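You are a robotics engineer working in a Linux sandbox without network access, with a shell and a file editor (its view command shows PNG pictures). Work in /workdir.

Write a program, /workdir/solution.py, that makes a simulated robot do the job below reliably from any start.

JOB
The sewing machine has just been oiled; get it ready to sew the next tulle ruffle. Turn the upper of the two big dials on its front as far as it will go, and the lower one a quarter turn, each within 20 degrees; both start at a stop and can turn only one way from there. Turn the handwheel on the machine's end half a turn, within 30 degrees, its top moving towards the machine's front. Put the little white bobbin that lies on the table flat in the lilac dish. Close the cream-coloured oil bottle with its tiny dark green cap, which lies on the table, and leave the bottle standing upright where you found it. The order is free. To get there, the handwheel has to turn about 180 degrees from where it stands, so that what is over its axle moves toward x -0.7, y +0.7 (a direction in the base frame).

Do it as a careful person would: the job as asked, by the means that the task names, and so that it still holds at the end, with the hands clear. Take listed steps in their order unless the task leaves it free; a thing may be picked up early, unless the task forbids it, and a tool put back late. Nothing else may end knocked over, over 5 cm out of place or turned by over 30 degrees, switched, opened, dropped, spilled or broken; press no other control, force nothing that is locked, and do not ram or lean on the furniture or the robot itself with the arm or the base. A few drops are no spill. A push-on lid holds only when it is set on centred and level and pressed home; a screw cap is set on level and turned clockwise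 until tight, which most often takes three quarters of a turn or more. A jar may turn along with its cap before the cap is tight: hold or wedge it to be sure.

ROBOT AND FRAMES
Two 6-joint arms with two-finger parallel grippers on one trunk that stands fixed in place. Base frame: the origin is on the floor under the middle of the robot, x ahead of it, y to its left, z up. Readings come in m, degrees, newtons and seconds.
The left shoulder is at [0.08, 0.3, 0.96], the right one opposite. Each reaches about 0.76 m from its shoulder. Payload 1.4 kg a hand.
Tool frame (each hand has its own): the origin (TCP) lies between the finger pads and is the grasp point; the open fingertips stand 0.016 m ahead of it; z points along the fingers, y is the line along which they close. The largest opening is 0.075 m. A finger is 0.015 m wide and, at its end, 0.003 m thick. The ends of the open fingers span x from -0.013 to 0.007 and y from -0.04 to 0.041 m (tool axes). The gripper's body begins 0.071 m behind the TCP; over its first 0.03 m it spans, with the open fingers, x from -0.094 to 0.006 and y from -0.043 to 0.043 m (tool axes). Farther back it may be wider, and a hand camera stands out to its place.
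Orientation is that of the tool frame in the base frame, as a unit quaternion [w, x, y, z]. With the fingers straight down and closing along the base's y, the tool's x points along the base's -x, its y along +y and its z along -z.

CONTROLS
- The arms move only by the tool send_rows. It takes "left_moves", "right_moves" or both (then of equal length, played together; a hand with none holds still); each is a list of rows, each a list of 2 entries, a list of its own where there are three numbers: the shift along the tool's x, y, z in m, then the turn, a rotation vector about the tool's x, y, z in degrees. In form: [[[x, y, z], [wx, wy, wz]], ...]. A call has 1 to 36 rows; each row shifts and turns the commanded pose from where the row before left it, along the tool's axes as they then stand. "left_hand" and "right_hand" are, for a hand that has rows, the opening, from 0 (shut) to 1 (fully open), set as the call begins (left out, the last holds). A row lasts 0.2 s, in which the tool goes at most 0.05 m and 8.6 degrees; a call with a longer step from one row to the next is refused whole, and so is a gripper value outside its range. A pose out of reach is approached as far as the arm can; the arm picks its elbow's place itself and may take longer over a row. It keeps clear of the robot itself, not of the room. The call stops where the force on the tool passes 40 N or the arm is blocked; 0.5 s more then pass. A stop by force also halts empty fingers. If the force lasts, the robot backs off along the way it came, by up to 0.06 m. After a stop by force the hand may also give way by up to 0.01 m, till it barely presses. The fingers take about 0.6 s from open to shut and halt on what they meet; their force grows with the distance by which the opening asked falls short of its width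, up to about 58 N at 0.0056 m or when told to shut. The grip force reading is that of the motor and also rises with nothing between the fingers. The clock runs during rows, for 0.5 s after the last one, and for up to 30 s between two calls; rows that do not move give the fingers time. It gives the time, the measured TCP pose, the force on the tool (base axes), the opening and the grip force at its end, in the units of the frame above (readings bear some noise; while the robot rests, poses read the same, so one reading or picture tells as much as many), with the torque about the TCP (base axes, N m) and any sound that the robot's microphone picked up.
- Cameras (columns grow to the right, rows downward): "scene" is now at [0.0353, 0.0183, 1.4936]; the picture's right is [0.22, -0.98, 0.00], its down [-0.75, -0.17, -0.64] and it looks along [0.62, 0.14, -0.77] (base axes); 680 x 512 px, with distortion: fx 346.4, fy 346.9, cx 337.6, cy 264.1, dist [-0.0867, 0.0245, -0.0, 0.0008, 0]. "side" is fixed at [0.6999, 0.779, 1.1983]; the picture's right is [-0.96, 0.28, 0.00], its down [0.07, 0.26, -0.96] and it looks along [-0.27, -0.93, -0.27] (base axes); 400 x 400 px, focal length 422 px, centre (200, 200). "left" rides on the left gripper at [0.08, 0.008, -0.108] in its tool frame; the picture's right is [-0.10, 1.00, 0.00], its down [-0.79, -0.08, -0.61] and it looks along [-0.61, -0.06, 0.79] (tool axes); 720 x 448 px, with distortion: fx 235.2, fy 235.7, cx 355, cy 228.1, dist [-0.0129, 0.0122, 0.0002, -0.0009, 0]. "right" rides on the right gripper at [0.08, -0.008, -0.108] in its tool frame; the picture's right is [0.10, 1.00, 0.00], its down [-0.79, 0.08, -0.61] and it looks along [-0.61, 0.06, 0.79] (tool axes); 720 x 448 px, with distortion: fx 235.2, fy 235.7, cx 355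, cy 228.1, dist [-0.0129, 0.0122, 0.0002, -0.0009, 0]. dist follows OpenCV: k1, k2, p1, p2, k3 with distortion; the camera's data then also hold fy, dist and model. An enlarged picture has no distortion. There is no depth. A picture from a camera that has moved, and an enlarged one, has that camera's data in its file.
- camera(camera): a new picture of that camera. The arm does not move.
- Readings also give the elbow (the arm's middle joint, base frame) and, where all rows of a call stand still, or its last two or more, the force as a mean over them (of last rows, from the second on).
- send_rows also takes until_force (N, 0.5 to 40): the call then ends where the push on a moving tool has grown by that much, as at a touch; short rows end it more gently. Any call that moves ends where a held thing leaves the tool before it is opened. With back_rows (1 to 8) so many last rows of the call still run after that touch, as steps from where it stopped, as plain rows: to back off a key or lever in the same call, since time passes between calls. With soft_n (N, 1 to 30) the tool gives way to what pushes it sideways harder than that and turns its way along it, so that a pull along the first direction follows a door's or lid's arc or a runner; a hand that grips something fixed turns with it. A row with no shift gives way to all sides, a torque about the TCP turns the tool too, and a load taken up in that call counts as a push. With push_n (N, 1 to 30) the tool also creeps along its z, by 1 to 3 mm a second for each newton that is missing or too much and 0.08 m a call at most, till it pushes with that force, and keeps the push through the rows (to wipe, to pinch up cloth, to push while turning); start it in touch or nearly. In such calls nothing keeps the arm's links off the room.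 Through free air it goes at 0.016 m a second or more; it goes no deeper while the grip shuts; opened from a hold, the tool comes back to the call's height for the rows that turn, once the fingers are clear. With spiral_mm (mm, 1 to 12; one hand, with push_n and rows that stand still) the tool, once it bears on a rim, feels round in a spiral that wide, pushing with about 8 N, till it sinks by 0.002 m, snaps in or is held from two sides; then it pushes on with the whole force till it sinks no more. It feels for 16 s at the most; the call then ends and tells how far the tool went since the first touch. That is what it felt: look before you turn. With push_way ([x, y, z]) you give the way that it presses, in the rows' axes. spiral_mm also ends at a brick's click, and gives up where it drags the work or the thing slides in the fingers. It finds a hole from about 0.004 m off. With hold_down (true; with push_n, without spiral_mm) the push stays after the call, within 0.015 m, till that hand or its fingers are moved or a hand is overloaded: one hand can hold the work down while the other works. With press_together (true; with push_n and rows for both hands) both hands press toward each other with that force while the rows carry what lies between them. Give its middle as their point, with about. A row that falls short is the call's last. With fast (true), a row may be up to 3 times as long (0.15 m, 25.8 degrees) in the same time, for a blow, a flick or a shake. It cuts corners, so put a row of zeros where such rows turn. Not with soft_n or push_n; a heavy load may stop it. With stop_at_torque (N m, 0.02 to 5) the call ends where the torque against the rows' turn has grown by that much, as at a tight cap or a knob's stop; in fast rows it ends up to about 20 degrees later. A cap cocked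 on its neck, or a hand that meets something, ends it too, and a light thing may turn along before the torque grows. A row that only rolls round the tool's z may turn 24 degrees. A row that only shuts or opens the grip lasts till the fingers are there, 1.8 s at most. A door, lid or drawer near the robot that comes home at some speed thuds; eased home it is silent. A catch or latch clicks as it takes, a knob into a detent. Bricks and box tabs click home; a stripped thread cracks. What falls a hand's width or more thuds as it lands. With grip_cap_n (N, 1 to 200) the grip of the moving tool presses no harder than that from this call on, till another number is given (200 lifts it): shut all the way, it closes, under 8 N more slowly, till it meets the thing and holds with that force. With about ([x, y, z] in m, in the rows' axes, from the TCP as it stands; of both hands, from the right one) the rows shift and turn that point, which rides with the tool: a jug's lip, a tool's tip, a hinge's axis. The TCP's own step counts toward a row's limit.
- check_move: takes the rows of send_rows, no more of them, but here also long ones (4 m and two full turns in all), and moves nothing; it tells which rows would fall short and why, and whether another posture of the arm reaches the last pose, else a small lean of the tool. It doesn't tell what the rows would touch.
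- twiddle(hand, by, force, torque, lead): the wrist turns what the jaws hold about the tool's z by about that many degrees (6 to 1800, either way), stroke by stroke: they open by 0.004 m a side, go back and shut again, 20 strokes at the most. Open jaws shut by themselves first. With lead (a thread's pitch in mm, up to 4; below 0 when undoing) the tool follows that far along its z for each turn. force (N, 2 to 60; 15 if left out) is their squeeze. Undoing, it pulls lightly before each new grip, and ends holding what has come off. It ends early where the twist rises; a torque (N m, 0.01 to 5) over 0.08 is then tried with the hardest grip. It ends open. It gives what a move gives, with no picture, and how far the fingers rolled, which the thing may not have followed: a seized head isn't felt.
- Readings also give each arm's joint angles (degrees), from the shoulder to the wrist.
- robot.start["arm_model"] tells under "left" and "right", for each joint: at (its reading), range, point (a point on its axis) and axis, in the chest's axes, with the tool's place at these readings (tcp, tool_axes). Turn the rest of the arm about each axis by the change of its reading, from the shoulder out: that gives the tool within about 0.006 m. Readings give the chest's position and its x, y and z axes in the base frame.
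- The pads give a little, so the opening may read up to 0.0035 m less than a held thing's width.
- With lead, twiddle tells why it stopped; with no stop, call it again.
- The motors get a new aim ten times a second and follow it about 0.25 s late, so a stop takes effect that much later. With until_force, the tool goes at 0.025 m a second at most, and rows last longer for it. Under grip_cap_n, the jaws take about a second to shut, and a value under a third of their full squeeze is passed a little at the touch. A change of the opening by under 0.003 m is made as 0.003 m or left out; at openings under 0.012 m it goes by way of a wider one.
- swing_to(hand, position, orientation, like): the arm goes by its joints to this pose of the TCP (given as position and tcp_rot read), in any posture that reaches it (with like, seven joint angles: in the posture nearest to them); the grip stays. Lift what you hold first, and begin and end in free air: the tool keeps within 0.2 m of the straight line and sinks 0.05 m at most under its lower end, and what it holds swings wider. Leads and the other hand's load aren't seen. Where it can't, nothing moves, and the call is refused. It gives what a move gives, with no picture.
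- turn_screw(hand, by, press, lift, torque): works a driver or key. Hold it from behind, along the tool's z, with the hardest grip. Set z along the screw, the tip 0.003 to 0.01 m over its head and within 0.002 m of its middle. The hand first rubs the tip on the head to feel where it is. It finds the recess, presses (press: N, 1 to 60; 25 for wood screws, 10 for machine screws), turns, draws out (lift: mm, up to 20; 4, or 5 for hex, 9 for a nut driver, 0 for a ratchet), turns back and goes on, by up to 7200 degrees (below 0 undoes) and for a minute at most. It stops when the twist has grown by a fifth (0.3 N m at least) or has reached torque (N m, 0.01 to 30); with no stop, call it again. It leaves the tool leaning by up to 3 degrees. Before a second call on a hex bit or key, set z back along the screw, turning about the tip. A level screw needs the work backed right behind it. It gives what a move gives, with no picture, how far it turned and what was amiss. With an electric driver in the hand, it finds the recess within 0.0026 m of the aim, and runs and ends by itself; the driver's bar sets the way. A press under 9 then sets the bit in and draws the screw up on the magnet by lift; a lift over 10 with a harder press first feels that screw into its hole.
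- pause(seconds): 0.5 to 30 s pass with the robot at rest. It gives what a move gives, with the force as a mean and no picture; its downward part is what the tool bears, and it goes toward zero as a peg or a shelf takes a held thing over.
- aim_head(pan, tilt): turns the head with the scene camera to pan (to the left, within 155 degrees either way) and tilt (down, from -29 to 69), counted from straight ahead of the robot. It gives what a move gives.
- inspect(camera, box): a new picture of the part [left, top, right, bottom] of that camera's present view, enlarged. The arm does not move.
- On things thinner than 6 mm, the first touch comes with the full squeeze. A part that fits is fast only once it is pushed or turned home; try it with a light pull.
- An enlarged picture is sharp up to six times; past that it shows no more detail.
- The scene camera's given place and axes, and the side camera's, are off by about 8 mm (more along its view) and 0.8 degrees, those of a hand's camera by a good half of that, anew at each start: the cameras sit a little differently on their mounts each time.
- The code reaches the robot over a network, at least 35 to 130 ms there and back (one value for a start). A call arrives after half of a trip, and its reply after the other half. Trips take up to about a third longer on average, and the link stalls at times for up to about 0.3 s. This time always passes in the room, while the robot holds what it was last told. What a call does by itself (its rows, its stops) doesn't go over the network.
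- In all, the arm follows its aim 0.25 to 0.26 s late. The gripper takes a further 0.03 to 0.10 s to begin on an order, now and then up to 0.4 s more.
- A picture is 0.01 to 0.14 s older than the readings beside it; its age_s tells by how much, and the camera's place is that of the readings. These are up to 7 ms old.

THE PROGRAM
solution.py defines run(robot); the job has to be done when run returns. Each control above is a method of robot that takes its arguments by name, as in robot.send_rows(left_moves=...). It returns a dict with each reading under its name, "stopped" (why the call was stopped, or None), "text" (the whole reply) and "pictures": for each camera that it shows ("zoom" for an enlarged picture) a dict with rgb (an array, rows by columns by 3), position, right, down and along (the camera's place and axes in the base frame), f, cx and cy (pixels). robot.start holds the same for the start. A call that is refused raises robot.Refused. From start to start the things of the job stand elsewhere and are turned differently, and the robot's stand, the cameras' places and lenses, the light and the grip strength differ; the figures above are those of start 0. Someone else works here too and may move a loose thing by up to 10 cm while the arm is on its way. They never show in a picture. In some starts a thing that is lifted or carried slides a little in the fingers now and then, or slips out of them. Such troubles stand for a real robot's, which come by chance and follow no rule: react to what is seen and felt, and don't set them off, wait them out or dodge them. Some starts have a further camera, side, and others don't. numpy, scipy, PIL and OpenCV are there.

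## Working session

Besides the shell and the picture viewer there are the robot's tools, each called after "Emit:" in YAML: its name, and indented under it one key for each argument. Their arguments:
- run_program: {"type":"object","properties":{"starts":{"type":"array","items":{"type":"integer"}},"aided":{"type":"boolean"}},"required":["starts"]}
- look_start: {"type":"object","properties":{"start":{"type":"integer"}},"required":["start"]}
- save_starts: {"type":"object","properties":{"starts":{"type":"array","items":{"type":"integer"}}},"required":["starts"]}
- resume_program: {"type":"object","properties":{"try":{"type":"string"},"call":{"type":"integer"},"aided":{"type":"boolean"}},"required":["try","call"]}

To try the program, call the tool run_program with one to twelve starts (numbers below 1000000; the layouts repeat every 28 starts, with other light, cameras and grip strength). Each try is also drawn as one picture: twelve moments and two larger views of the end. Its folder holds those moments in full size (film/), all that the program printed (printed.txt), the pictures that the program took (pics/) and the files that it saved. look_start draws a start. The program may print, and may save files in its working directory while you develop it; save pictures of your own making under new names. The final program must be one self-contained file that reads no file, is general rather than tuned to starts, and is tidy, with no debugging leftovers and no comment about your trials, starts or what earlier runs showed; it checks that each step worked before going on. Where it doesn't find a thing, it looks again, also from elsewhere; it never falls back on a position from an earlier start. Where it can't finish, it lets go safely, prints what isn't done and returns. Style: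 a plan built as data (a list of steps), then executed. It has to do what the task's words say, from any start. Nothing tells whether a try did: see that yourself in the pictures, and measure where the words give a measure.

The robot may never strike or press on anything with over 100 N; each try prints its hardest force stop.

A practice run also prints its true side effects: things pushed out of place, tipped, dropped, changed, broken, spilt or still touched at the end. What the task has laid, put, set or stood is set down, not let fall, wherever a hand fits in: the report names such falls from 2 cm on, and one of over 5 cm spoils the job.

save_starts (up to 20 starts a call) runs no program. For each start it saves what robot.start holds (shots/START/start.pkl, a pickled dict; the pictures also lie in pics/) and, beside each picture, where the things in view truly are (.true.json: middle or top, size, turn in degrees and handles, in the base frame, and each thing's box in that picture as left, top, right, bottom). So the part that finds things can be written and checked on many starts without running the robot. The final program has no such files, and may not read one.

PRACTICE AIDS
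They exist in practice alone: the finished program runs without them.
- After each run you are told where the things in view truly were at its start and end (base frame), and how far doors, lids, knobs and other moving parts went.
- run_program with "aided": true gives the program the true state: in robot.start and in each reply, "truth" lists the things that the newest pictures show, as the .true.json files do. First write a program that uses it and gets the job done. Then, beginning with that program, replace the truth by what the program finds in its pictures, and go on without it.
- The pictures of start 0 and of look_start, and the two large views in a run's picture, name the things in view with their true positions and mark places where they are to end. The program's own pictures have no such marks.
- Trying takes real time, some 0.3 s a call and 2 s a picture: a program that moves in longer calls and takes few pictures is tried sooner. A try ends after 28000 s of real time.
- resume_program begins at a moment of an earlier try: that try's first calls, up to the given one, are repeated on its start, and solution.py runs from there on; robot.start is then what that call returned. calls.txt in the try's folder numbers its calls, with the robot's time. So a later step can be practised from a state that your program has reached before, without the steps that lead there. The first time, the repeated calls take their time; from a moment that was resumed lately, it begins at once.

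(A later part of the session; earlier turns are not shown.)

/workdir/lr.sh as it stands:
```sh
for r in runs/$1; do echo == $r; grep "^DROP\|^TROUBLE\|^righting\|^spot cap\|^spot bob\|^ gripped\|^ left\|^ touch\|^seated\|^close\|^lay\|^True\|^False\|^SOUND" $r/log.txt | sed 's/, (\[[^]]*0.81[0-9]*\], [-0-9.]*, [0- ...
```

Emit:
run_program:
  starts: [420104,5,9]
  aided: true

```text
start 420104: the program ran to its end; ended at 295 s after 187 calls; force stops 0; side effects: oil bottle/cap tipped; oil bottle/cap is still touched; picture: runs/055_start420104/film.png
truly, at the start (base frame, m): stitch length dial middle [0.772, 0.103, 0.971], turned to 0.0 degrees (shut 0.0, open 180.0); stitch pattern dial middle [0.77, 0.101, 0.873], turned to 0.0 degrees (shut 0.0, open 180.0); handwheel middle [0.769, -0.012, 0.964], turned to 0.0 degrees (shut 0.0, open 360.0); wound bobbin middle [0.378, 0.107, 0.756], turned -14.0 degrees; lilac dish top [0.465, 0.077, 0.754], turned 121.0 degrees; machine oil bottle middle [0.402, 0.001, 0.818], turned -67.0 degrees; starch spray bottle middle [0.627, -0.172, 0.865], turned 173.0 degrees; lilac dish middle [0.465, 0.077, 0.761], turned 121.0 degrees; starch spray trigger middle [0.63, -0.15, 0.94], turned to -0.0 degrees (shut 0.0, open 22.0); gathered tulle ruffle middle [0.681, 0.338, 0.78], its own corners [[0.586, 0.308, 0.751], [0.715, 0.427, 0.786], [0.722, 0.435, 0.812], [0.605, 0.328, 0.816]], 44% lying open; starch spray bottle middle [0.709, -0.169, 0.865], turned 177.0 degrees; sewing machine plug middle [0.272, 0.06, 0.668], turned -45.0 degrees; starch spray trigger middle [0.71, -0.148, 0.94], turned to -0.0 degrees (shut 0.0, open 22.0); oil bottle cap middle [0.665, -0.085, 0.757], turned -135.0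 degrees; flowered saucer middle [0.639, 0.029, 0.764], turned -135.0 degrees; power switch middle [0.746, 0.027, 0.861], turned to 14.0 degrees (shut -14.0, open 14.0)
truly, at the end (base frame, m): stitch length dial middle [0.772, 0.103, 0.971], turned to 0.0 degrees (shut 0.0, open 180.0); stitch pattern dial middle [0.77, 0.101, 0.873], turned to 0.0 degrees (shut 0.0, open 180.0); handwheel middle [0.769, -0.012, 0.964], turned to 0.0 degrees (shut 0.0, open 360.0); wound bobbin middle [0.378, 0.107, 0.756], turned -14.0 degrees; lilac dish top [0.465, 0.077, 0.754], turned 121.0 degrees; machine oil bottle middle [0.402, 0.001, 0.818], turned -67.0 degrees; oil bottle cap middle [0.302, 0.58, 1.097], turned -8.0 degrees; starch spray trigger middle [0.63, -0.15, 0.94], turned to -0.0 degrees (shut 0.0, open 22.0); starch spray bottle middle [0.627, -0.172, 0.865], turned 173.0 degrees; starch spray trigger middle [0.71, -0.148, 0.94], turned to -0.0 degrees (shut 0.0, open 22.0); starch spray bottle middle [0.709, -0.169, 0.865], turned 177.0 degrees
truly, parts that move: stitch length dial turns from 0 (shut) to 180 (open) degrees: 0 at the start, 0 to 0 on the way, 0 at the end; stitch pattern dial turns from 0 (shut) to 180 (open) degrees: 0 at the start, 0 to 0 on the way, 0 at the end; handwheel turns from 0 (shut) to 360 (open) degrees: 0 at the start, 0 to 0 on the way, 0 at the end; starch spray trigger turns from 0 (shut) to 22 (open) degrees: -0 at the start, -0 to -0 on the way, -0 at the end; starch spray trigger turns from 0 (shut) to 22 (open) degrees: -0 at the start, -0 to -0 on the way, -0 at the end; power switch turns from -14 (shut) to 14 (open) degrees: 14 at the start, 14 to 14 on the way, 14 at the end; starch spray trigger turns from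 0 (shut) to 22 (open) degrees: -0 at the start, -0 to -0 on the way, -0 at the end; bobbin winder slides from 0 (shut) to 8 (open) mm: 0 at the start, 0 to 0 on the way, 0 at the end

start 5: the program ran to its end; ended at 323 s after 202 calls; force stops 0; side effects: oil bottle/cap tipped; oil bottle/cap is still touched; picture: runs/055_start5/film.png
truly, at the start (base frame, m): stitch length dial middle [0.666, 0.138, 0.971], turned to 0.0 degrees (shut 0.0, open 180.0); stitch pattern dial middle [0.664, 0.137, 0.873], turned to 0.0 degrees (shut 0.0, open 180.0); handwheel middle [0.663, 0.024, 0.964], turned to 0.0 degrees (shut 0.0, open 360.0); wound bobbin middle [0.322, 0.037, 0.756], turned -128.0 degrees; lilac dish top [0.238, 0.144, 0.754], turned 122.0 degrees; machine oil bottle middle [0.396, -0.091, 0.818], turned 149.0 degrees; starch spray bottle middle [0.521, -0.136, 0.865], turned 173.0 degrees; gathered tulle ruffle middle [0.575, 0.373, 0.78], its own corners [[0.48, 0.344, 0.751], [0.609, 0.463, 0.786], [0.616, 0.47, 0.812], [0.499, 0.363, 0.816]], 44% lying open; starch spray trigger middle [0.524, -0.115, 0.94], turned to -0.0 degrees (shut 0.0, open 22.0); lilac dish middle [0.238, 0.144, 0.761], turned 122.0 degrees; starch spray bottle middle [0.603, -0.134, 0.865], turned 177.0 degrees; starch spray trigger middle [0.604, -0.112, 0.94], turned to -0.0 degrees (shut 0.0, open 22.0); flowered saucer middle [0.533, 0.064, 0.764], turned -135.0 degrees; oil bottle cap middle [0.559, -0.049, 0.757], turned -135.0 degrees; power switch middle [0.64, 0.063, 0.861], turned to 14.0 degrees (shut -14.0, open 14.0); bobbin winder middle [0.676, 0.085, 1.029], slid to 0.0 (shut 0.0, open 0.008)
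truly, at the end (base frame, m): stitch length dial middle [0.666, 0.138, 0.971], turned to 0.0 degrees (shut 0.0, open 180.0); stitch pattern dial middle [0.664, 0.137, 0.873], turned to 0.0 degrees (shut 0.0, open 180.0); handwheel middle [0.663, 0.024, 0.964], turned to 0.0 degrees (shut 0.0, open 360.0); wound bobbin middle [0.322, 0.037, 0.756], turned -128.0 degrees; lilac dish top [0.238, 0.144, 0.754], turned 122.0 degrees; machine oil bottle middle [0.396, -0.091, 0.818], turned 149.0 degrees; oil bottle cap middle [0.313, 0.583, 1.102], turned -76.0 degrees; starch spray trigger middle [0.524, -0.115, 0.94], turned to -0.0 degrees (shut 0.0, open 22.0); starch spray bottle middle [0.521, -0.136, 0.865], turned 173.0 degrees; starch spray trigger middle [0.604, -0.112, 0.94], turned to -0.0 degrees (shut 0.0, open 22.0); tulle roll middle [0.509, -0.707, 1.22], turned -135.0 degrees; starch spray bottle middle [0.603, -0.134, 0.865], turned 177.0 degrees
truly, parts that move: stitch length dial turns from 0 (shut) to 180 (open) degrees: 0 at the start, 0 to 0 on the way, 0 at the end; stitch pattern dial turns from 0 (shut) to 180 (open) degrees: 0 at the start, 0 to 0 on the way, 0 at the end; handwheel turns from 0 (shut) to 360 (open) degrees: 0 at the start, 0 to 0 on the way, 0 at the end; starch spray trigger turns from 0 (shut) to 22 (open) degrees: -0 at the start, -0 to -0 on the way, -0 at the end; starch spray trigger turns from 0 (shut) to 22 (open) degrees: -0 at the start, -0 to -0 on the way, -0 at the end; power switch turns from -14 (shut) to 14 (open) degrees: 14 at the start, 14 to 14 on the way, 14 at the end; bobbin winder slides from 0 (shut) to 8 (open) mm: 0 at the start, 0 to 0 on the way, 0 at the end; starch spray trigger turns from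 0 (shut) to 22 (open) degrees: -0 at the start, -0 to -0 on the way, -0 at the end

start 9: the program ran to its end; ended at 770 s after 570 calls; force stops 0; side effects: oil bottle/cap tipped; oil bottle/cap is still touched; picture: runs/055_start9/film.png
truly, at the start (base frame, m): stitch length dial middle [0.666, 0.138, 0.971], turned to 0.0 degrees (shut 0.0, open 180.0); stitch pattern dial middle [0.664, 0.137, 0.873], turned to 0.0 degrees (shut 0.0, open 180.0); handwheel middle [0.663, 0.024, 0.964], turned to 0.0 degrees (shut 0.0, open 360.0); wound bobbin middle [0.226, 0.109, 0.756], turned -30.0 degrees; lilac dish top [0.37, 0.17, 0.754], turned -72.0 degrees; machine oil bottle middle [0.352, 0.057, 0.818], turned -163.0 degrees; lilac dish middle [0.37, 0.17, 0.761], turned -72.0 degrees; starch spray bottle middle [0.521, -0.136, 0.865], turned 173.0 degrees; gathered tulle ruffle middle [0.575, 0.373, 0.78], its own corners [[0.48, 0.344, 0.751], [0.609, 0.463, 0.786], [0.616, 0.47, 0.812], [0.499, 0.363, 0.816]], 44% lying open; starch spray trigger middle [0.524, -0.115, 0.94], turned to -0.0 degrees (shut 0.0, open 22.0); starch spray bottle middle [0.603, -0.134, 0.865], turned 177.0 degrees; starch spray trigger middle [0.604, -0.112, 0.94], turned to -0.0 degrees (shut 0.0, open 22.0); flowered saucer middle [0.533, 0.064, 0.764], turned -135.0 degrees; oil bottle cap middle [0.559, -0.049, 0.757], turned -135.0 degrees; power switch middle [0.64, 0.063, 0.861], turned to 14.0 degrees (shut -14.0, open 14.0); bobbin winder middle [0.676, 0.085, 1.029], slid to 0.0 (shut 0.0, open 0.008)
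truly, at the end (base frame, m): stitch length dial middle [0.666, 0.138, 0.971], turned to 0.0 degrees (shut 0.0, open 180.0); stitch pattern dial middle [0.664, 0.137, 0.873], turned to 0.0 degrees (shut 0.0, open 180.0); handwheel middle [0.663, 0.024, 0.964], turned to 0.0 degrees (shut 0.0, open 360.0); wound bobbin middle [0.226, 0.109, 0.756], turned -30.0 degrees; lilac dish top [0.37, 0.17, 0.754], turned -72.0 degrees; machine oil bottle middle [0.352, 0.057, 0.818], turned -163.0 degrees; oil bottle cap middle [0.315, 0.579, 1.099], turned 125.0 degrees; starch spray trigger middle [0.524, -0.115, 0.94], turned to -0.0 degrees (shut 0.0, open 22.0); starch spray bottle middle [0.521, -0.136, 0.865], turned 173.0 degrees; starch spray trigger middle [0.604, -0.112, 0.94], turned to -0.0 degrees (shut 0.0, open 22.0); tulle roll middle [0.509, -0.707, 1.22], turned -135.0 degrees; starch spray bottle middle [0.603, -0.134, 0.865], turned 177.0 degrees
truly, parts that move: stitch length dial turns from 0 (shut) to 180 (open) degrees: 0 at the start, 0 to 0 on the way, 0 at the end; stitch pattern dial turns from 0 (shut) to 180 (open) degrees: 0 at the start, 0 to 0 on the way, 0 at the end; handwheel turns from 0 (shut) to 360 (open) degrees: 0 at the start, 0 to 0 on the way, 0 at the end; starch spray trigger turns from 0 (shut) to 22 (open) degrees: -0 at the start, -0 to -0 on the way, -0 at the end; starch spray trigger turns from 0 (shut) to 22 (open) degrees: -0 at the start, -0 to -0 on the way, -0 at the end; power switch turns from -14 (shut) to 14 (open) degrees: 14 at the start, 14 to 14 on the way, 14 at the end; bobbin winder slides from 0 (shut) to 8 (open) mm: 0 at the start, 0 to 0 on the way, 0 at the end; starch spray trigger turns from 0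 (shut) to 22 (open) degrees: -0 at the start, -0 to -0 on the way, -0 at the end
```

```bash
cd /workdir && for s in 420104 5 9; do echo == $s; grep "^MAP\|^TROUBLE\|^NOROOM\|^righting" runs/055_start$s/log.txt | sed 's/MAP //; s/[ ,]\+/ /g' | cut -c1-80 | head -60; done
```

```text
== 420104
60 left -1.3 1.7 10.9 -1.2 10.9 -0.2 1
60 left 1.0 2.4 12.1 0.0 10.5 0.0 0
60 left 3.1 1.9 10.9 0.0 10.1 0.0 0
60 left 4.2 1.6 12.5 0.2 0.0 -39.4 0
TROUBLE the left arm was stopped (stopped in row 5 (left hand): the held thing l
TROUBLE the cap is nowhere to be seen
== 5
60 left -0.9 1.8 11.8 0.5 11.8 0.5 1
60 left 0.3 1.9 11.2 -0.5 11.2 -0.5 1
60 left 1.9 2.1 11.2 0.4 11.2 0.4 0
60 left 5.0 1.4 10.9 -46.1 0 -46.1 0
60 left -2.3 1.9 11.5 -0.4 11.5 -0.4 0
60 left -4.1 1.5 11.2 -0.4 11.2 -0.4 0
TROUBLE the left arm was stopped (stopped in row 5 (left hand): the held thing l
TROUBLE the cap is nowhere to be seen
== 9
60 left -0.6 1.7 12.1 0.3 11.0 -0.6 0
60 left 0.2 1.5 11.2 0.9 11.2 0.9 0
60 left 2.5 2.0 11.9 -0.3 11.9 -0.3 0
60 left 3.5 2.0 13.0 0.0 10.6 0.0 1
60 left 6.7 2.1 12.3 -0.3 9.2 -1.3 1
60 left 8.7 1.7 12.1 -0.3 8.1 0.6 0
60 left -3.6 2.0 12.3 0.1 10.8 0.1 0
60 left -4.4 2.6 12.5 0.3 10.6 0.3 0
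60 left -6.1 1.7 12.1 0.3 10.6 0.3 0
60 left -8.3 1.5 11.4 0.3 0.0 27.5 0
42 left -2.4 2.6 12.1 0.0 9.9 1.0 0
42 left -0.3 2.1 10.8 -0.7 11.0 -0.7 0
42 left 1.6 1.9 11.9 -0.3 11.0 0.7 0
42 left 3.3 2.6 11.9 -0.7 10.6 -0.7 0
42 left 6.1 1.9 10.3 -0.2 9.5 -0.2 0
42 left 7.6 2.2 12.3 0.0 9.7 0.0 0
42 left -4.0 1.8 10.8 1.2 10.1 1.5 1
42 left -5.8 2.0 13.0 0.0 9.9 0.0 0
42 left -7.6 2.5 12.8 0.5 7.9 0.8 1
50 left -1.9 1.6 10.6 0.3 10.8 0.3 0
50 left 0.2 1.5 11.0 0.7 11.0 0.7 0
50 left 2.0 2.1 11.4 0.3 11.4 0.3 1
50 left 3.4 1.9 11.7 0.0 11.4 0.0 0
50 left 5.6 1.6 12.5 -1.0 10.8 -1.0 0
50 left 7.9 1.7 11.7 0.0 9.2 0.0 0
50 left -3.3 1.8 11.0 0.0 10.3 0.0 0
50 left -5.2 1.9 12.1 0.0 9.7 0.0 1
50 left -6.9 3.0 11.9 0.0 9.5 0.6 0
50 left -9.9 1.4 13.4 0.0 8.4 0.0 0
50 left -11.8 1.7 11.0 0.0 0.0 4.1 0
70 left -0.8 2.3 10.8 0.0 11.0 0.0 0
70 left 0.8 1.9 11.2 0.0 11.2 0.0 0
70 left 3.2 2.5 13.0 0.1 11.0 0.1 0
70 left 6.0 1.8 10.8 -3.6 0 -3.6 0
TROUBLE the left arm was stopped (stopped in row 3 (left hand): the held thing l
TROUBLE the cap is nowhere to be seen
```

```bash
cd /workdir && ls && ls src && wc -l src/*.py && cat tidy.sh mk.sh
```

```text
00_wheel.pkl
01_wheel.pkl
02_wheel.pkl
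03_wheel.pkl
04_wheel.pkl
05_wheel.pkl
06_wheel.pkl
07_wheel.pkl
08_wheel.pkl
09_wheel.pkl
10_wheel.pkl
11_wheel.pkl
12_wheel.pkl
13_wheel.pkl
14_wheel.pkl
15_wheel.pkl
16_wheel.pkl
17_wheel.pkl
18_wheel.pkl
__pycache__
an1.py
ba.py
ba2.pkl
ba2.py
coll.py
dd.py
e1.py
e10.py
e11.py
e12.py
e13.py
e2.py
e3.py
e4.py
e5.py
e6.py
e7.py
e8.py
e9.py
ed.py
exp1.py
exp2.py
exp3.py
exp4.py
exp5.py
exp6.py
exp7.py
kin.py
lg.sh
lib0.py
lib1.py
lib2.py
log.txt
lr.sh
m1.py
m2.py
m3.py
mk.sh
mm.py
mont.py
off.py
old
pics
rect.py
runs
scan.py
sh.py
shots
solution.py
src
start0
sv.py
t1.py
t10.py
t11.py
t12.py
t13.py
t14.py
t15.py
t16.py
t17.py
t18.py
t19.py
t2.py
t20.py
t21.py
t22.py
t23.py
t24.py
t25.py
t26.py
t27.py
t28.py
t29.py
t3.py
t30.py
t31.py
t32.py
t33.py
t34.py
t35.py
t36.py
t37.py
t38.py
t39.py
t4.py
t40.py
t41.py
t42.py
t43.py
t44.py
t45.py
t46.py
t47.py
t5.py
t50.py
t51.py
t52.py
t53.py
t54.py
t55.py
t56.py
t57.py
t58.py
t59.py
t6.py
t60.py
t61.py
t62.py
t63.py
t64.py
t65.py
t66.py
t7.py
t8.py
t9.py
t_edge.py
t_rel.py
t_wheel.py
tidy.sh
truth.py
vis.py
p1_base.py
p2_see.py
p3_things.py
p4_machine.py
p5_room.py
p6_bench.py
p7_knobs.py
p8_things.py
p9_plan.py
x_util.py
  430 src/p1_base.py
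   80 src/p2_see.py
  200 src/p3_things.py
  186 src/p4_machine.py
  164 src/p5_room.py
  165 src/p6_bench.py
  214 src/p7_knobs.py
  317 src/p8_things.py
   49 src/p9_plan.py
   36 src/x_util.py
 1841 total
cd /workdir; cat src/p[1-9]*.py | grep -v '^ *log(' > solution.py; python -m py_compile solution.py
cd /workdir; cat src/p[1-9]*.py src/x_util.py $1 > solution.py; python -m py_compile solution.py
```

```bash
cd /workdir && cat src/p8_things.py
```

```text
# ---------------------------------------------------------------- carrying small things

HOVER = 0.07
SEATS = {DISH: 0.004, BOTTLE: 0.1255}
DIPS = {BOBBIN: (90, 80, 100, 70, 110, 120, 55), CAP: (45, 50, 55, 60, 70, 80, 42, 40)}
HEADINGS, SLANTS = range(-120, 121, 5), (0.0, 0.5, 1.0, 1.5)
# Ways to handle a toppled thing: the fingers' heading from its own, their dip to take it and their dip to leave it.
RIGHTINGS = [(180, 45, 125), (0, 125, 45), (180, 55, 125), (0, 115, 42), (180, 42, 115)] + [
    (facing + half, dip, dip) for facing in (0, 90) for dip in (90, 65, 50, 42) for half in (0, 180)]


@dataclass
class Pinch:
    """A way to take or leave a thing: the tool's axes, the step back from it, and how good that is."""
    arm: Arm
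    dip: float
    axes: np.ndarray
    back: np.ndarray
    worth: float


def pinch_point(axes, foot):
    """Where the tool stands when the fingers' ends are around an upright thing, level with its foot."""
    level = np.maximum(-axes[..., 2, 0], 0)
    tip = FINGERTIP + (0.013 * level - 0.001)[..., None] * [1, 0, 0]
    return foot - apply(axes, tip) + ((0.007 - tip[..., 0]) * level)[..., None] * UP


def opening_for(shape):
    return 2 * shape.radius + 0.014


def plan_pinch(bench, arm, dip, shape, foot, ground, hover=HOVER, slants=(0.0,), tried=(), headings=HEADINGS):
    """The roomiest heading for pinching a thing that stands on some ground, in full view of the hand camera."""
    axes = turn(UP, headings) @ pointing(0, dip)
    backs = hover * unit([(1 - slant) * UP - slant * axes[:, :, 2] for slant in slants])
    points = pinch_point(axes, foot + 0.002 * UP) + np.linspace(0, 1, 4)[:, None, None, None] * backs
    joints, reached = arm.inverse(points, axes)
    touch = (shape.name, ground, 'table')
    gaps = bench.room.clearance(arm, joints, opening_for(shape), touch).min(0)
    sights = np.linspace(foot + 0.002 * UP, points + axes @ arm.mount.position, 12)
    usable = reached.all(0) & (bench.room.distance(sights, touch).min((0, 1)) > 0.004)
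    strain = np.sum((joints[0, ..., 3:] - [0, 90, 0]) ** 2, -1) / 5e6 + 0.002 * ~arm.allowed(joints, -6).all(0)
    strain += 3e-5 * arm.stretch(joints, 48).max(0) ** 2 + 0.002 * np.array(slants)[:, None]
    worth = np.where(usable, np.minimum(gaps, 0.025) - strain, -1)
    for pinch in tried:
        worth[(worth > 0) & (pinch.arm is arm) & (np.sum(axes * pinch.axes, (1, 2)) > 2.7)] *= 0.6
    best = np.unravel_index(worth.argmax(), worth.shape)
    return Pinch(arm, dip, axes[best[1]], backs[best], worth[best])


def plan_leave(bench, arm, dip, shape, holder):
    """The pinch for setting a thing onto its seat, with the fingers' backs kept off the holder's rim."""
    return plan_pinch(bench, arm, min(dip, 100), shape, bench.places[holder] + SEATS[holder] * UP, holder.name, 0.05)


def plan_carry(bench, shape, holder):
    """The best pinch for picking a thing up that can also set it into its holder; those tried before count less."""
    plans = []
    for dip in DIPS[shape]:
        for arm in bench.arms:
            take = plan_pinch(bench, arm, dip, shape, bench.places[shape], 'table', slants=SLANTS,
                              tried=bench.pinches[shape])
            leave = plan_leave(bench, arm, dip, shape, holder)
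            plans.append(replace(take, worth=min(take.worth, leave.worth) + 0.05 * (take.worth + leave.worth)))
        best = max(plans, key=lambda plan: plan.worth)
        if best.worth > 0.018:
            break
    if best.worth < -0.003:
        raise Trouble(f'no hand has room to take the {shape.name}')
    bench.pinches[shape].append(best)
    return best


def hover_at(bench, pinch, point):
    joints, _ = pinch.arm.inverse(point + pinch.back, pinch.axes)
    bench.room.travel(pinch.arm, joints)


def sight(arm, shape, foot, reach, **options):
    """Where a standing thing is, as measured by a hand camera within reach of where it is expected."""
    top = shape.profile[-1][1]
    focus = foot + max(top - 0.03, top / 2) * UP
    view = arm.look(focus, 2 * reach + 3.5 * shape.radius)
    freedom = view.towards(focus) * [[reach], [reach], [0.015]]
    seen, axis, match = trace(view, shape, foot, freedom, tilt=5 * (shape is BOTTLE), **options)
    log('  fit', shape.name, mm(seen + SEATS.get(shape, 0.0) * (axis - UP) - foot), match, keep_view(shape.name, view, foot=seen, axis=axis))
    if match < 0.38:
        raise Trouble(f'the {shape.name} is not where it was')
    return seen + SEATS.get(shape, 0.0) * (axis - UP)


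def close_in(pinch, shape, foot, rise):
    """Bring the open fingers around a thing, some way above its foot, measuring it on the way; returns its foot."""
    arm, axes = pinch.arm, pinch.axes
    foot = sight(arm, shape, foot, 0.025)
    above = (shape.profile[-1][1] + 0.004) * UP
    arm.slide(pinch_point(axes, foot) + above + 0.1 * pinch.back, axes, 0.05)
    foot = sight(arm, shape, foot, 0.012)
    arm.settle(pinch_point(axes, foot) + above, 0.0015)
    arm.slide(pinch_point(axes, foot) + rise * UP, axes, 0.02)
    log(' low', mm(arm.point - pinch_point(axes, foot) - rise * UP))
    miss = arm.settle(pinch_point(axes, foot) + rise * UP, 0.0015)
    log(' settled', mm(miss), arm.read('wrist_force'))
    if np.linalg.norm(miss) > 0.005:
        arm.slide(arm.point + pinch.back)
        raise Trouble(f'the fingers do not get around the {shape.name}')
    return sight(arm, shape, foot, 0.008)


class Load:
    """A thing in the fingers, with its foot and its axis in the tool's axes."""

    def __init__(self, arm, shape, place):
        self.arm, self.shape = arm, shape
        self.foot, self.axis = ((shape.foot(place) - arm.point) @ arm.axes) * [1, 0, 1], shape.axis @ arm.axes

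    @property
    def held(self):
        return 1.1 * self.shape.radius < self.arm.width < opening_for(self.shape) - 0.008

    def check(self):
        if not self.held:
            raise Trouble(f'the {self.shape.name} is not in the fingers')

    def remeasure(self):
        """Look whether the thing has slid in the fingers."""
        self.check()
        point, axes = self.arm.point, self.arm.axes
        foot, axis = point + axes @ self.foot, axes @ self.axis
        view = self.arm.look(foot + self.shape.middle * axis, 0.05)
        seen, _, match = trace(view, self.shape, foot, view.towards(foot) * [[0.003], [0.008], [0.0003]], axis)
        log(' held', mm(self.foot), mm((seen - point) @ axes), self.arm.width, match, keep_view(self.shape.name, view, foot=seen, axis=axis))
        if match > 0.3:
            self.foot = (seen - point) @ axes

    def tool_point(self, foot, axes):
        """Where the tool stands when the thing rests on a place, on its lower edge if it is tilted."""
        return foot - axes @ self.foot + self.shape.radius * np.linalg.norm((axes @ self.axis)[:2]) * UP

    def release(self, back):
        self.arm.grip(opening_for(self.shape) - 0.004)
        self.arm.slide(self.arm.point + back, speed=0.05)


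def approach(bench, load, dip, holder):
    """Carry a load to above its holder, wherever that now stands; returns the pinch and the holder's foot."""
    for _ in range(3):
        pinch = plan_leave(bench, load.arm, dip, load.shape, holder)
        if pinch.worth < -0.005:
            break
        hover_at(bench, pinch, load.tool_point(bench.places[holder] + SEATS[holder] * UP, pinch.axes))
        load.check()
        with suppress(Trouble):
            return pinch, sight(load.arm, holder, bench.places[holder], 0.025)
        if not bench.spot_from_head(holder):
            break
    raise Trouble(f'the {holder.name} is out of sight or out of reach')


def set_into(bench, load, dip, holder):
    """Lower a load onto its seat in a holder and let go."""
    arm, height = load.arm, SEATS[holder] * UP
    pinch, foot = approach(bench, load, dip, holder)
    for _ in range(3):
        arm.slide(load.tool_point(foot + height + 0.022 * UP, pinch.axes), pinch.axes, 0.04)
        load.remeasure()
        foot = sight(arm, holder, foot, 0.012)
        arm.settle(load.tool_point(foot + height + 0.016 * UP, pinch.axes))
        arm.slide(load.tool_point(foot + height, pinch.axes), pinch.axes, 0.015)
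        arm.grip(0)
        load.remeasure()
        foot = sight(arm, holder, foot, 0.012, hidden=lambda points: points[:, 2] > foot[2] + 0.12)
        miss = arm.point - load.tool_point(foot + height, arm.axes)
        log(' down', mm(miss), arm.read('wrist_force'), truth_now(arm, *CN))
        if np.linalg.norm(miss[:2]) < 0.006 and miss[2] < 0.005:
            return load.release(pinch.back)
    raise Trouble(f'the {load.shape.name} does not go down onto the {holder.name}')


def set_down(bench, load, pinch, place):
    """Lower a load till it touches the table, and let go."""
    arm = load.arm
    hover_at(bench, pinch, load.tool_point(place, pinch.axes))
    arm.slide(load.tool_point(place + 0.01 * UP, pinch.axes), pinch.axes, 0.03)
    log(' over', mm(arm.point - load.tool_point(place, pinch.axes)), truth_now(arm, *CN))
    arm.command([arm.aim] * 10, push_n=3, push_way=(-UP @ arm.axes).tolist())
    log(' touch', mm(arm.point - load.tool_point(place, pinch.axes)), arm.read('wrist_force'), truth_now(arm, *CN))
    arm.anchor()
    load.release(pinch.back)
    log(' left', truth_now(arm, *CN))


@contextmanager
def picked_up(bench, pinch, shape):
    """Lift a thing from the table as a load; it is put back unless it has been let go by the end."""
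    arm = pinch.arm
    log('carry', shape.name, arm.side, pinch.dip, pinch.worth, pinch.axes[:, 0], pinch.back)
    arm.grip(opening_for(shape))
    hover_at(bench, pinch, pinch_point(pinch.axes, bench.places[shape]))
    place = close_in(pinch, bench.poses[shape], bench.places[shape], 0.002)
    arm.grip(0, 12)
    load = Load(arm, bench.poses[shape], place)
    log(' gripped', mm(load.foot), arm.width)
    del bench.room.blocks[shape.name]
    try:
        arm.slide(arm.point + pinch.back)
        load.check()
        yield load
    finally:
        if load.held:
            with suppress(Trouble):
                arm.slide(arm.point + 0.03 * UP)
            set_down(bench, load, pinch, place)


def plan_righting(bench, shape):
    """The pinches for taking a toppled thing and for leaving it on bare wood, and the place for that.

    A change of dip between both turns it nearly upright. Where no hand can do that, it is laid down handier first.
    """
    lying, view = bench.poses[shape], bench.glance(WORKSPACE, 0.6)
    places = grid(np.arange(0.26, 0.5, 0.04), np.arange(-0.2, 0.45, 0.04), [TABLE])
    wood = view.sample(WOOD.likeness(view), places[:, None] + ring(0.05)).mean(1)
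    room = np.minimum(bench.room.distance(places, ('table', shape.name)), 0.12) * (wood > 0.9)
    places = places[np.argsort(-room)[:min(np.sum(room > 0.03), 25)]]
    for (facing, dip, later_dip), arm in product(RIGHTINGS, bench.arms):
        take = plan_pinch(bench, arm, dip, shape, bench.places[shape], 'table', slants=SLANTS,
                          headings=lying.heading + facing + np.array([0, -10, 10]))
        for place in places if take.worth > 0.003 else ():
            leave = plan_pinch(bench, arm, later_dip, shape, place, 'table')
            if leave.worth > 0.003:
                log('righting', lying.heading, facing, dip, later_dip, place, take.worth, leave.worth)
                return take, leave, place
    raise Trouble(f'no hand has room to take the toppled {shape.name}')


def find_upright(bench, shape):
    """Find a thing on the table, and stand it up if it has toppled."""
    for _ in range(4):
        bench.find(shape)
        if bench.poses[shape] is shape:
            return
        take, leave, place = plan_righting(bench, shape)
        with picked_up(bench, take, shape) as load:
            set_down(bench, load, leave, place)
        bench.note(shape, place)
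        bench.park()
    raise Trouble(f'the {shape.name} does not stand up')


def carry(bench, shape, holder):
    """Pick a thing up from the table and set it into a holder."""
    bench.find(holder)
    find_upright(bench, shape)
    pinch = plan_carry(bench, shape, holder)
    with picked_up(bench, pinch, shape) as load:
        set_into(bench, load, pinch.dip, holder)


def is_seated(bench, shape, holder):
    """Whether the head sees a thing sitting upright on its seat in a holder."""
    seat = bench.find(holder) + SEATS[holder] * UP
    view = bench.glance(seat + shape.middle * UP, 0.09)
    _, _, match = trace(view, shape, seat, np.diag([1, 1, 0]) * (0.016 if holder is DISH else 0.004))
    log('seated', shape.name, match, keep_view(shape.name, view, foot=seat, axis=UP))
    return match > 0.5


def press_cap(bench):
    """Take the cap from above, press it home, and see that it lifts the bottle with it."""
    seat = bench.places[BOTTLE] + SEATS[BOTTLE] * UP
    pinches = [plan_pinch(bench, arm, dip, CAP, seat + 0.004 * UP, BOTTLE.name, 0.028)
               for arm in bench.arms for dip in (90, 85, 80, 75, 70)]
    pinch = max(pinches, key=lambda pinch: min(pinch.worth, 0.012) + pinch.dip / 2000 + pinch.worth / 10)
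    if pinch.worth < 0.002:
        raise Trouble('no hand can get above the bottle')
    arm = pinch.arm
    log('press', arm.side, pinch.dip, pinch.worth, pinch.axes[:, 0])
    arm.grip(opening_for(CAP))
    hover_at(bench, pinch, pinch_point(pinch.axes, seat + 0.004 * UP))
    foot = close_in(pinch, CAP, seat, 0.006)
    arm.grip(0, 30)
    load, rest = Load(arm, CAP, foot), arm.point
    try:
        load.check()
        for force in (8, 16, 24, 30, 15, 0):
            joints = arm.trail([np.r_[rest[:2], arm.point[2]]], [pinch.axes])[0]
            arm.steer([arm.bearing(joints, -force * UP, FINGERTIP)], 0.03)
            log(' push', force, mm(arm.point - rest), arm.read('wrist_force'), arm.width)
        heights = []
        for lift in (0.0, 0.009):
            arm.slide(rest + lift * UP, pinch.axes, 0.02)
            arm.settle(rest + lift * UP, 0.002)
            bottle = sight(arm, BOTTLE, foot + (lift / 2 - SEATS[BOTTLE]) * UP, 0.012,
                           hidden=lambda points: points[:, 2] > foot[2] - 0.004)
            heights.append([arm.point[2], bottle[2]])
            log(' lift', mm(arm.point - rest), bottle, truth_now(arm, *CN))
        hand, bottle = np.diff(heights, axis=0)[0]
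        bench.cap_holds = bottle > 0.6 * hand > 0.003
    finally:
        arm.slide(rest, pinch.axes, 0.015)
        arm.settle(rest - 0.001 * UP, 0.002, 3)
        load.release(0.7 * pinch.back)


def close_bottle(bench):
    if not is_seated(bench, CAP, BOTTLE):
        carry(bench, CAP, BOTTLE)
        bench.park()
    press_cap(bench)


def is_closed(bench):
    return bench.cap_holds and is_seated(bench, CAP, BOTTLE)
```

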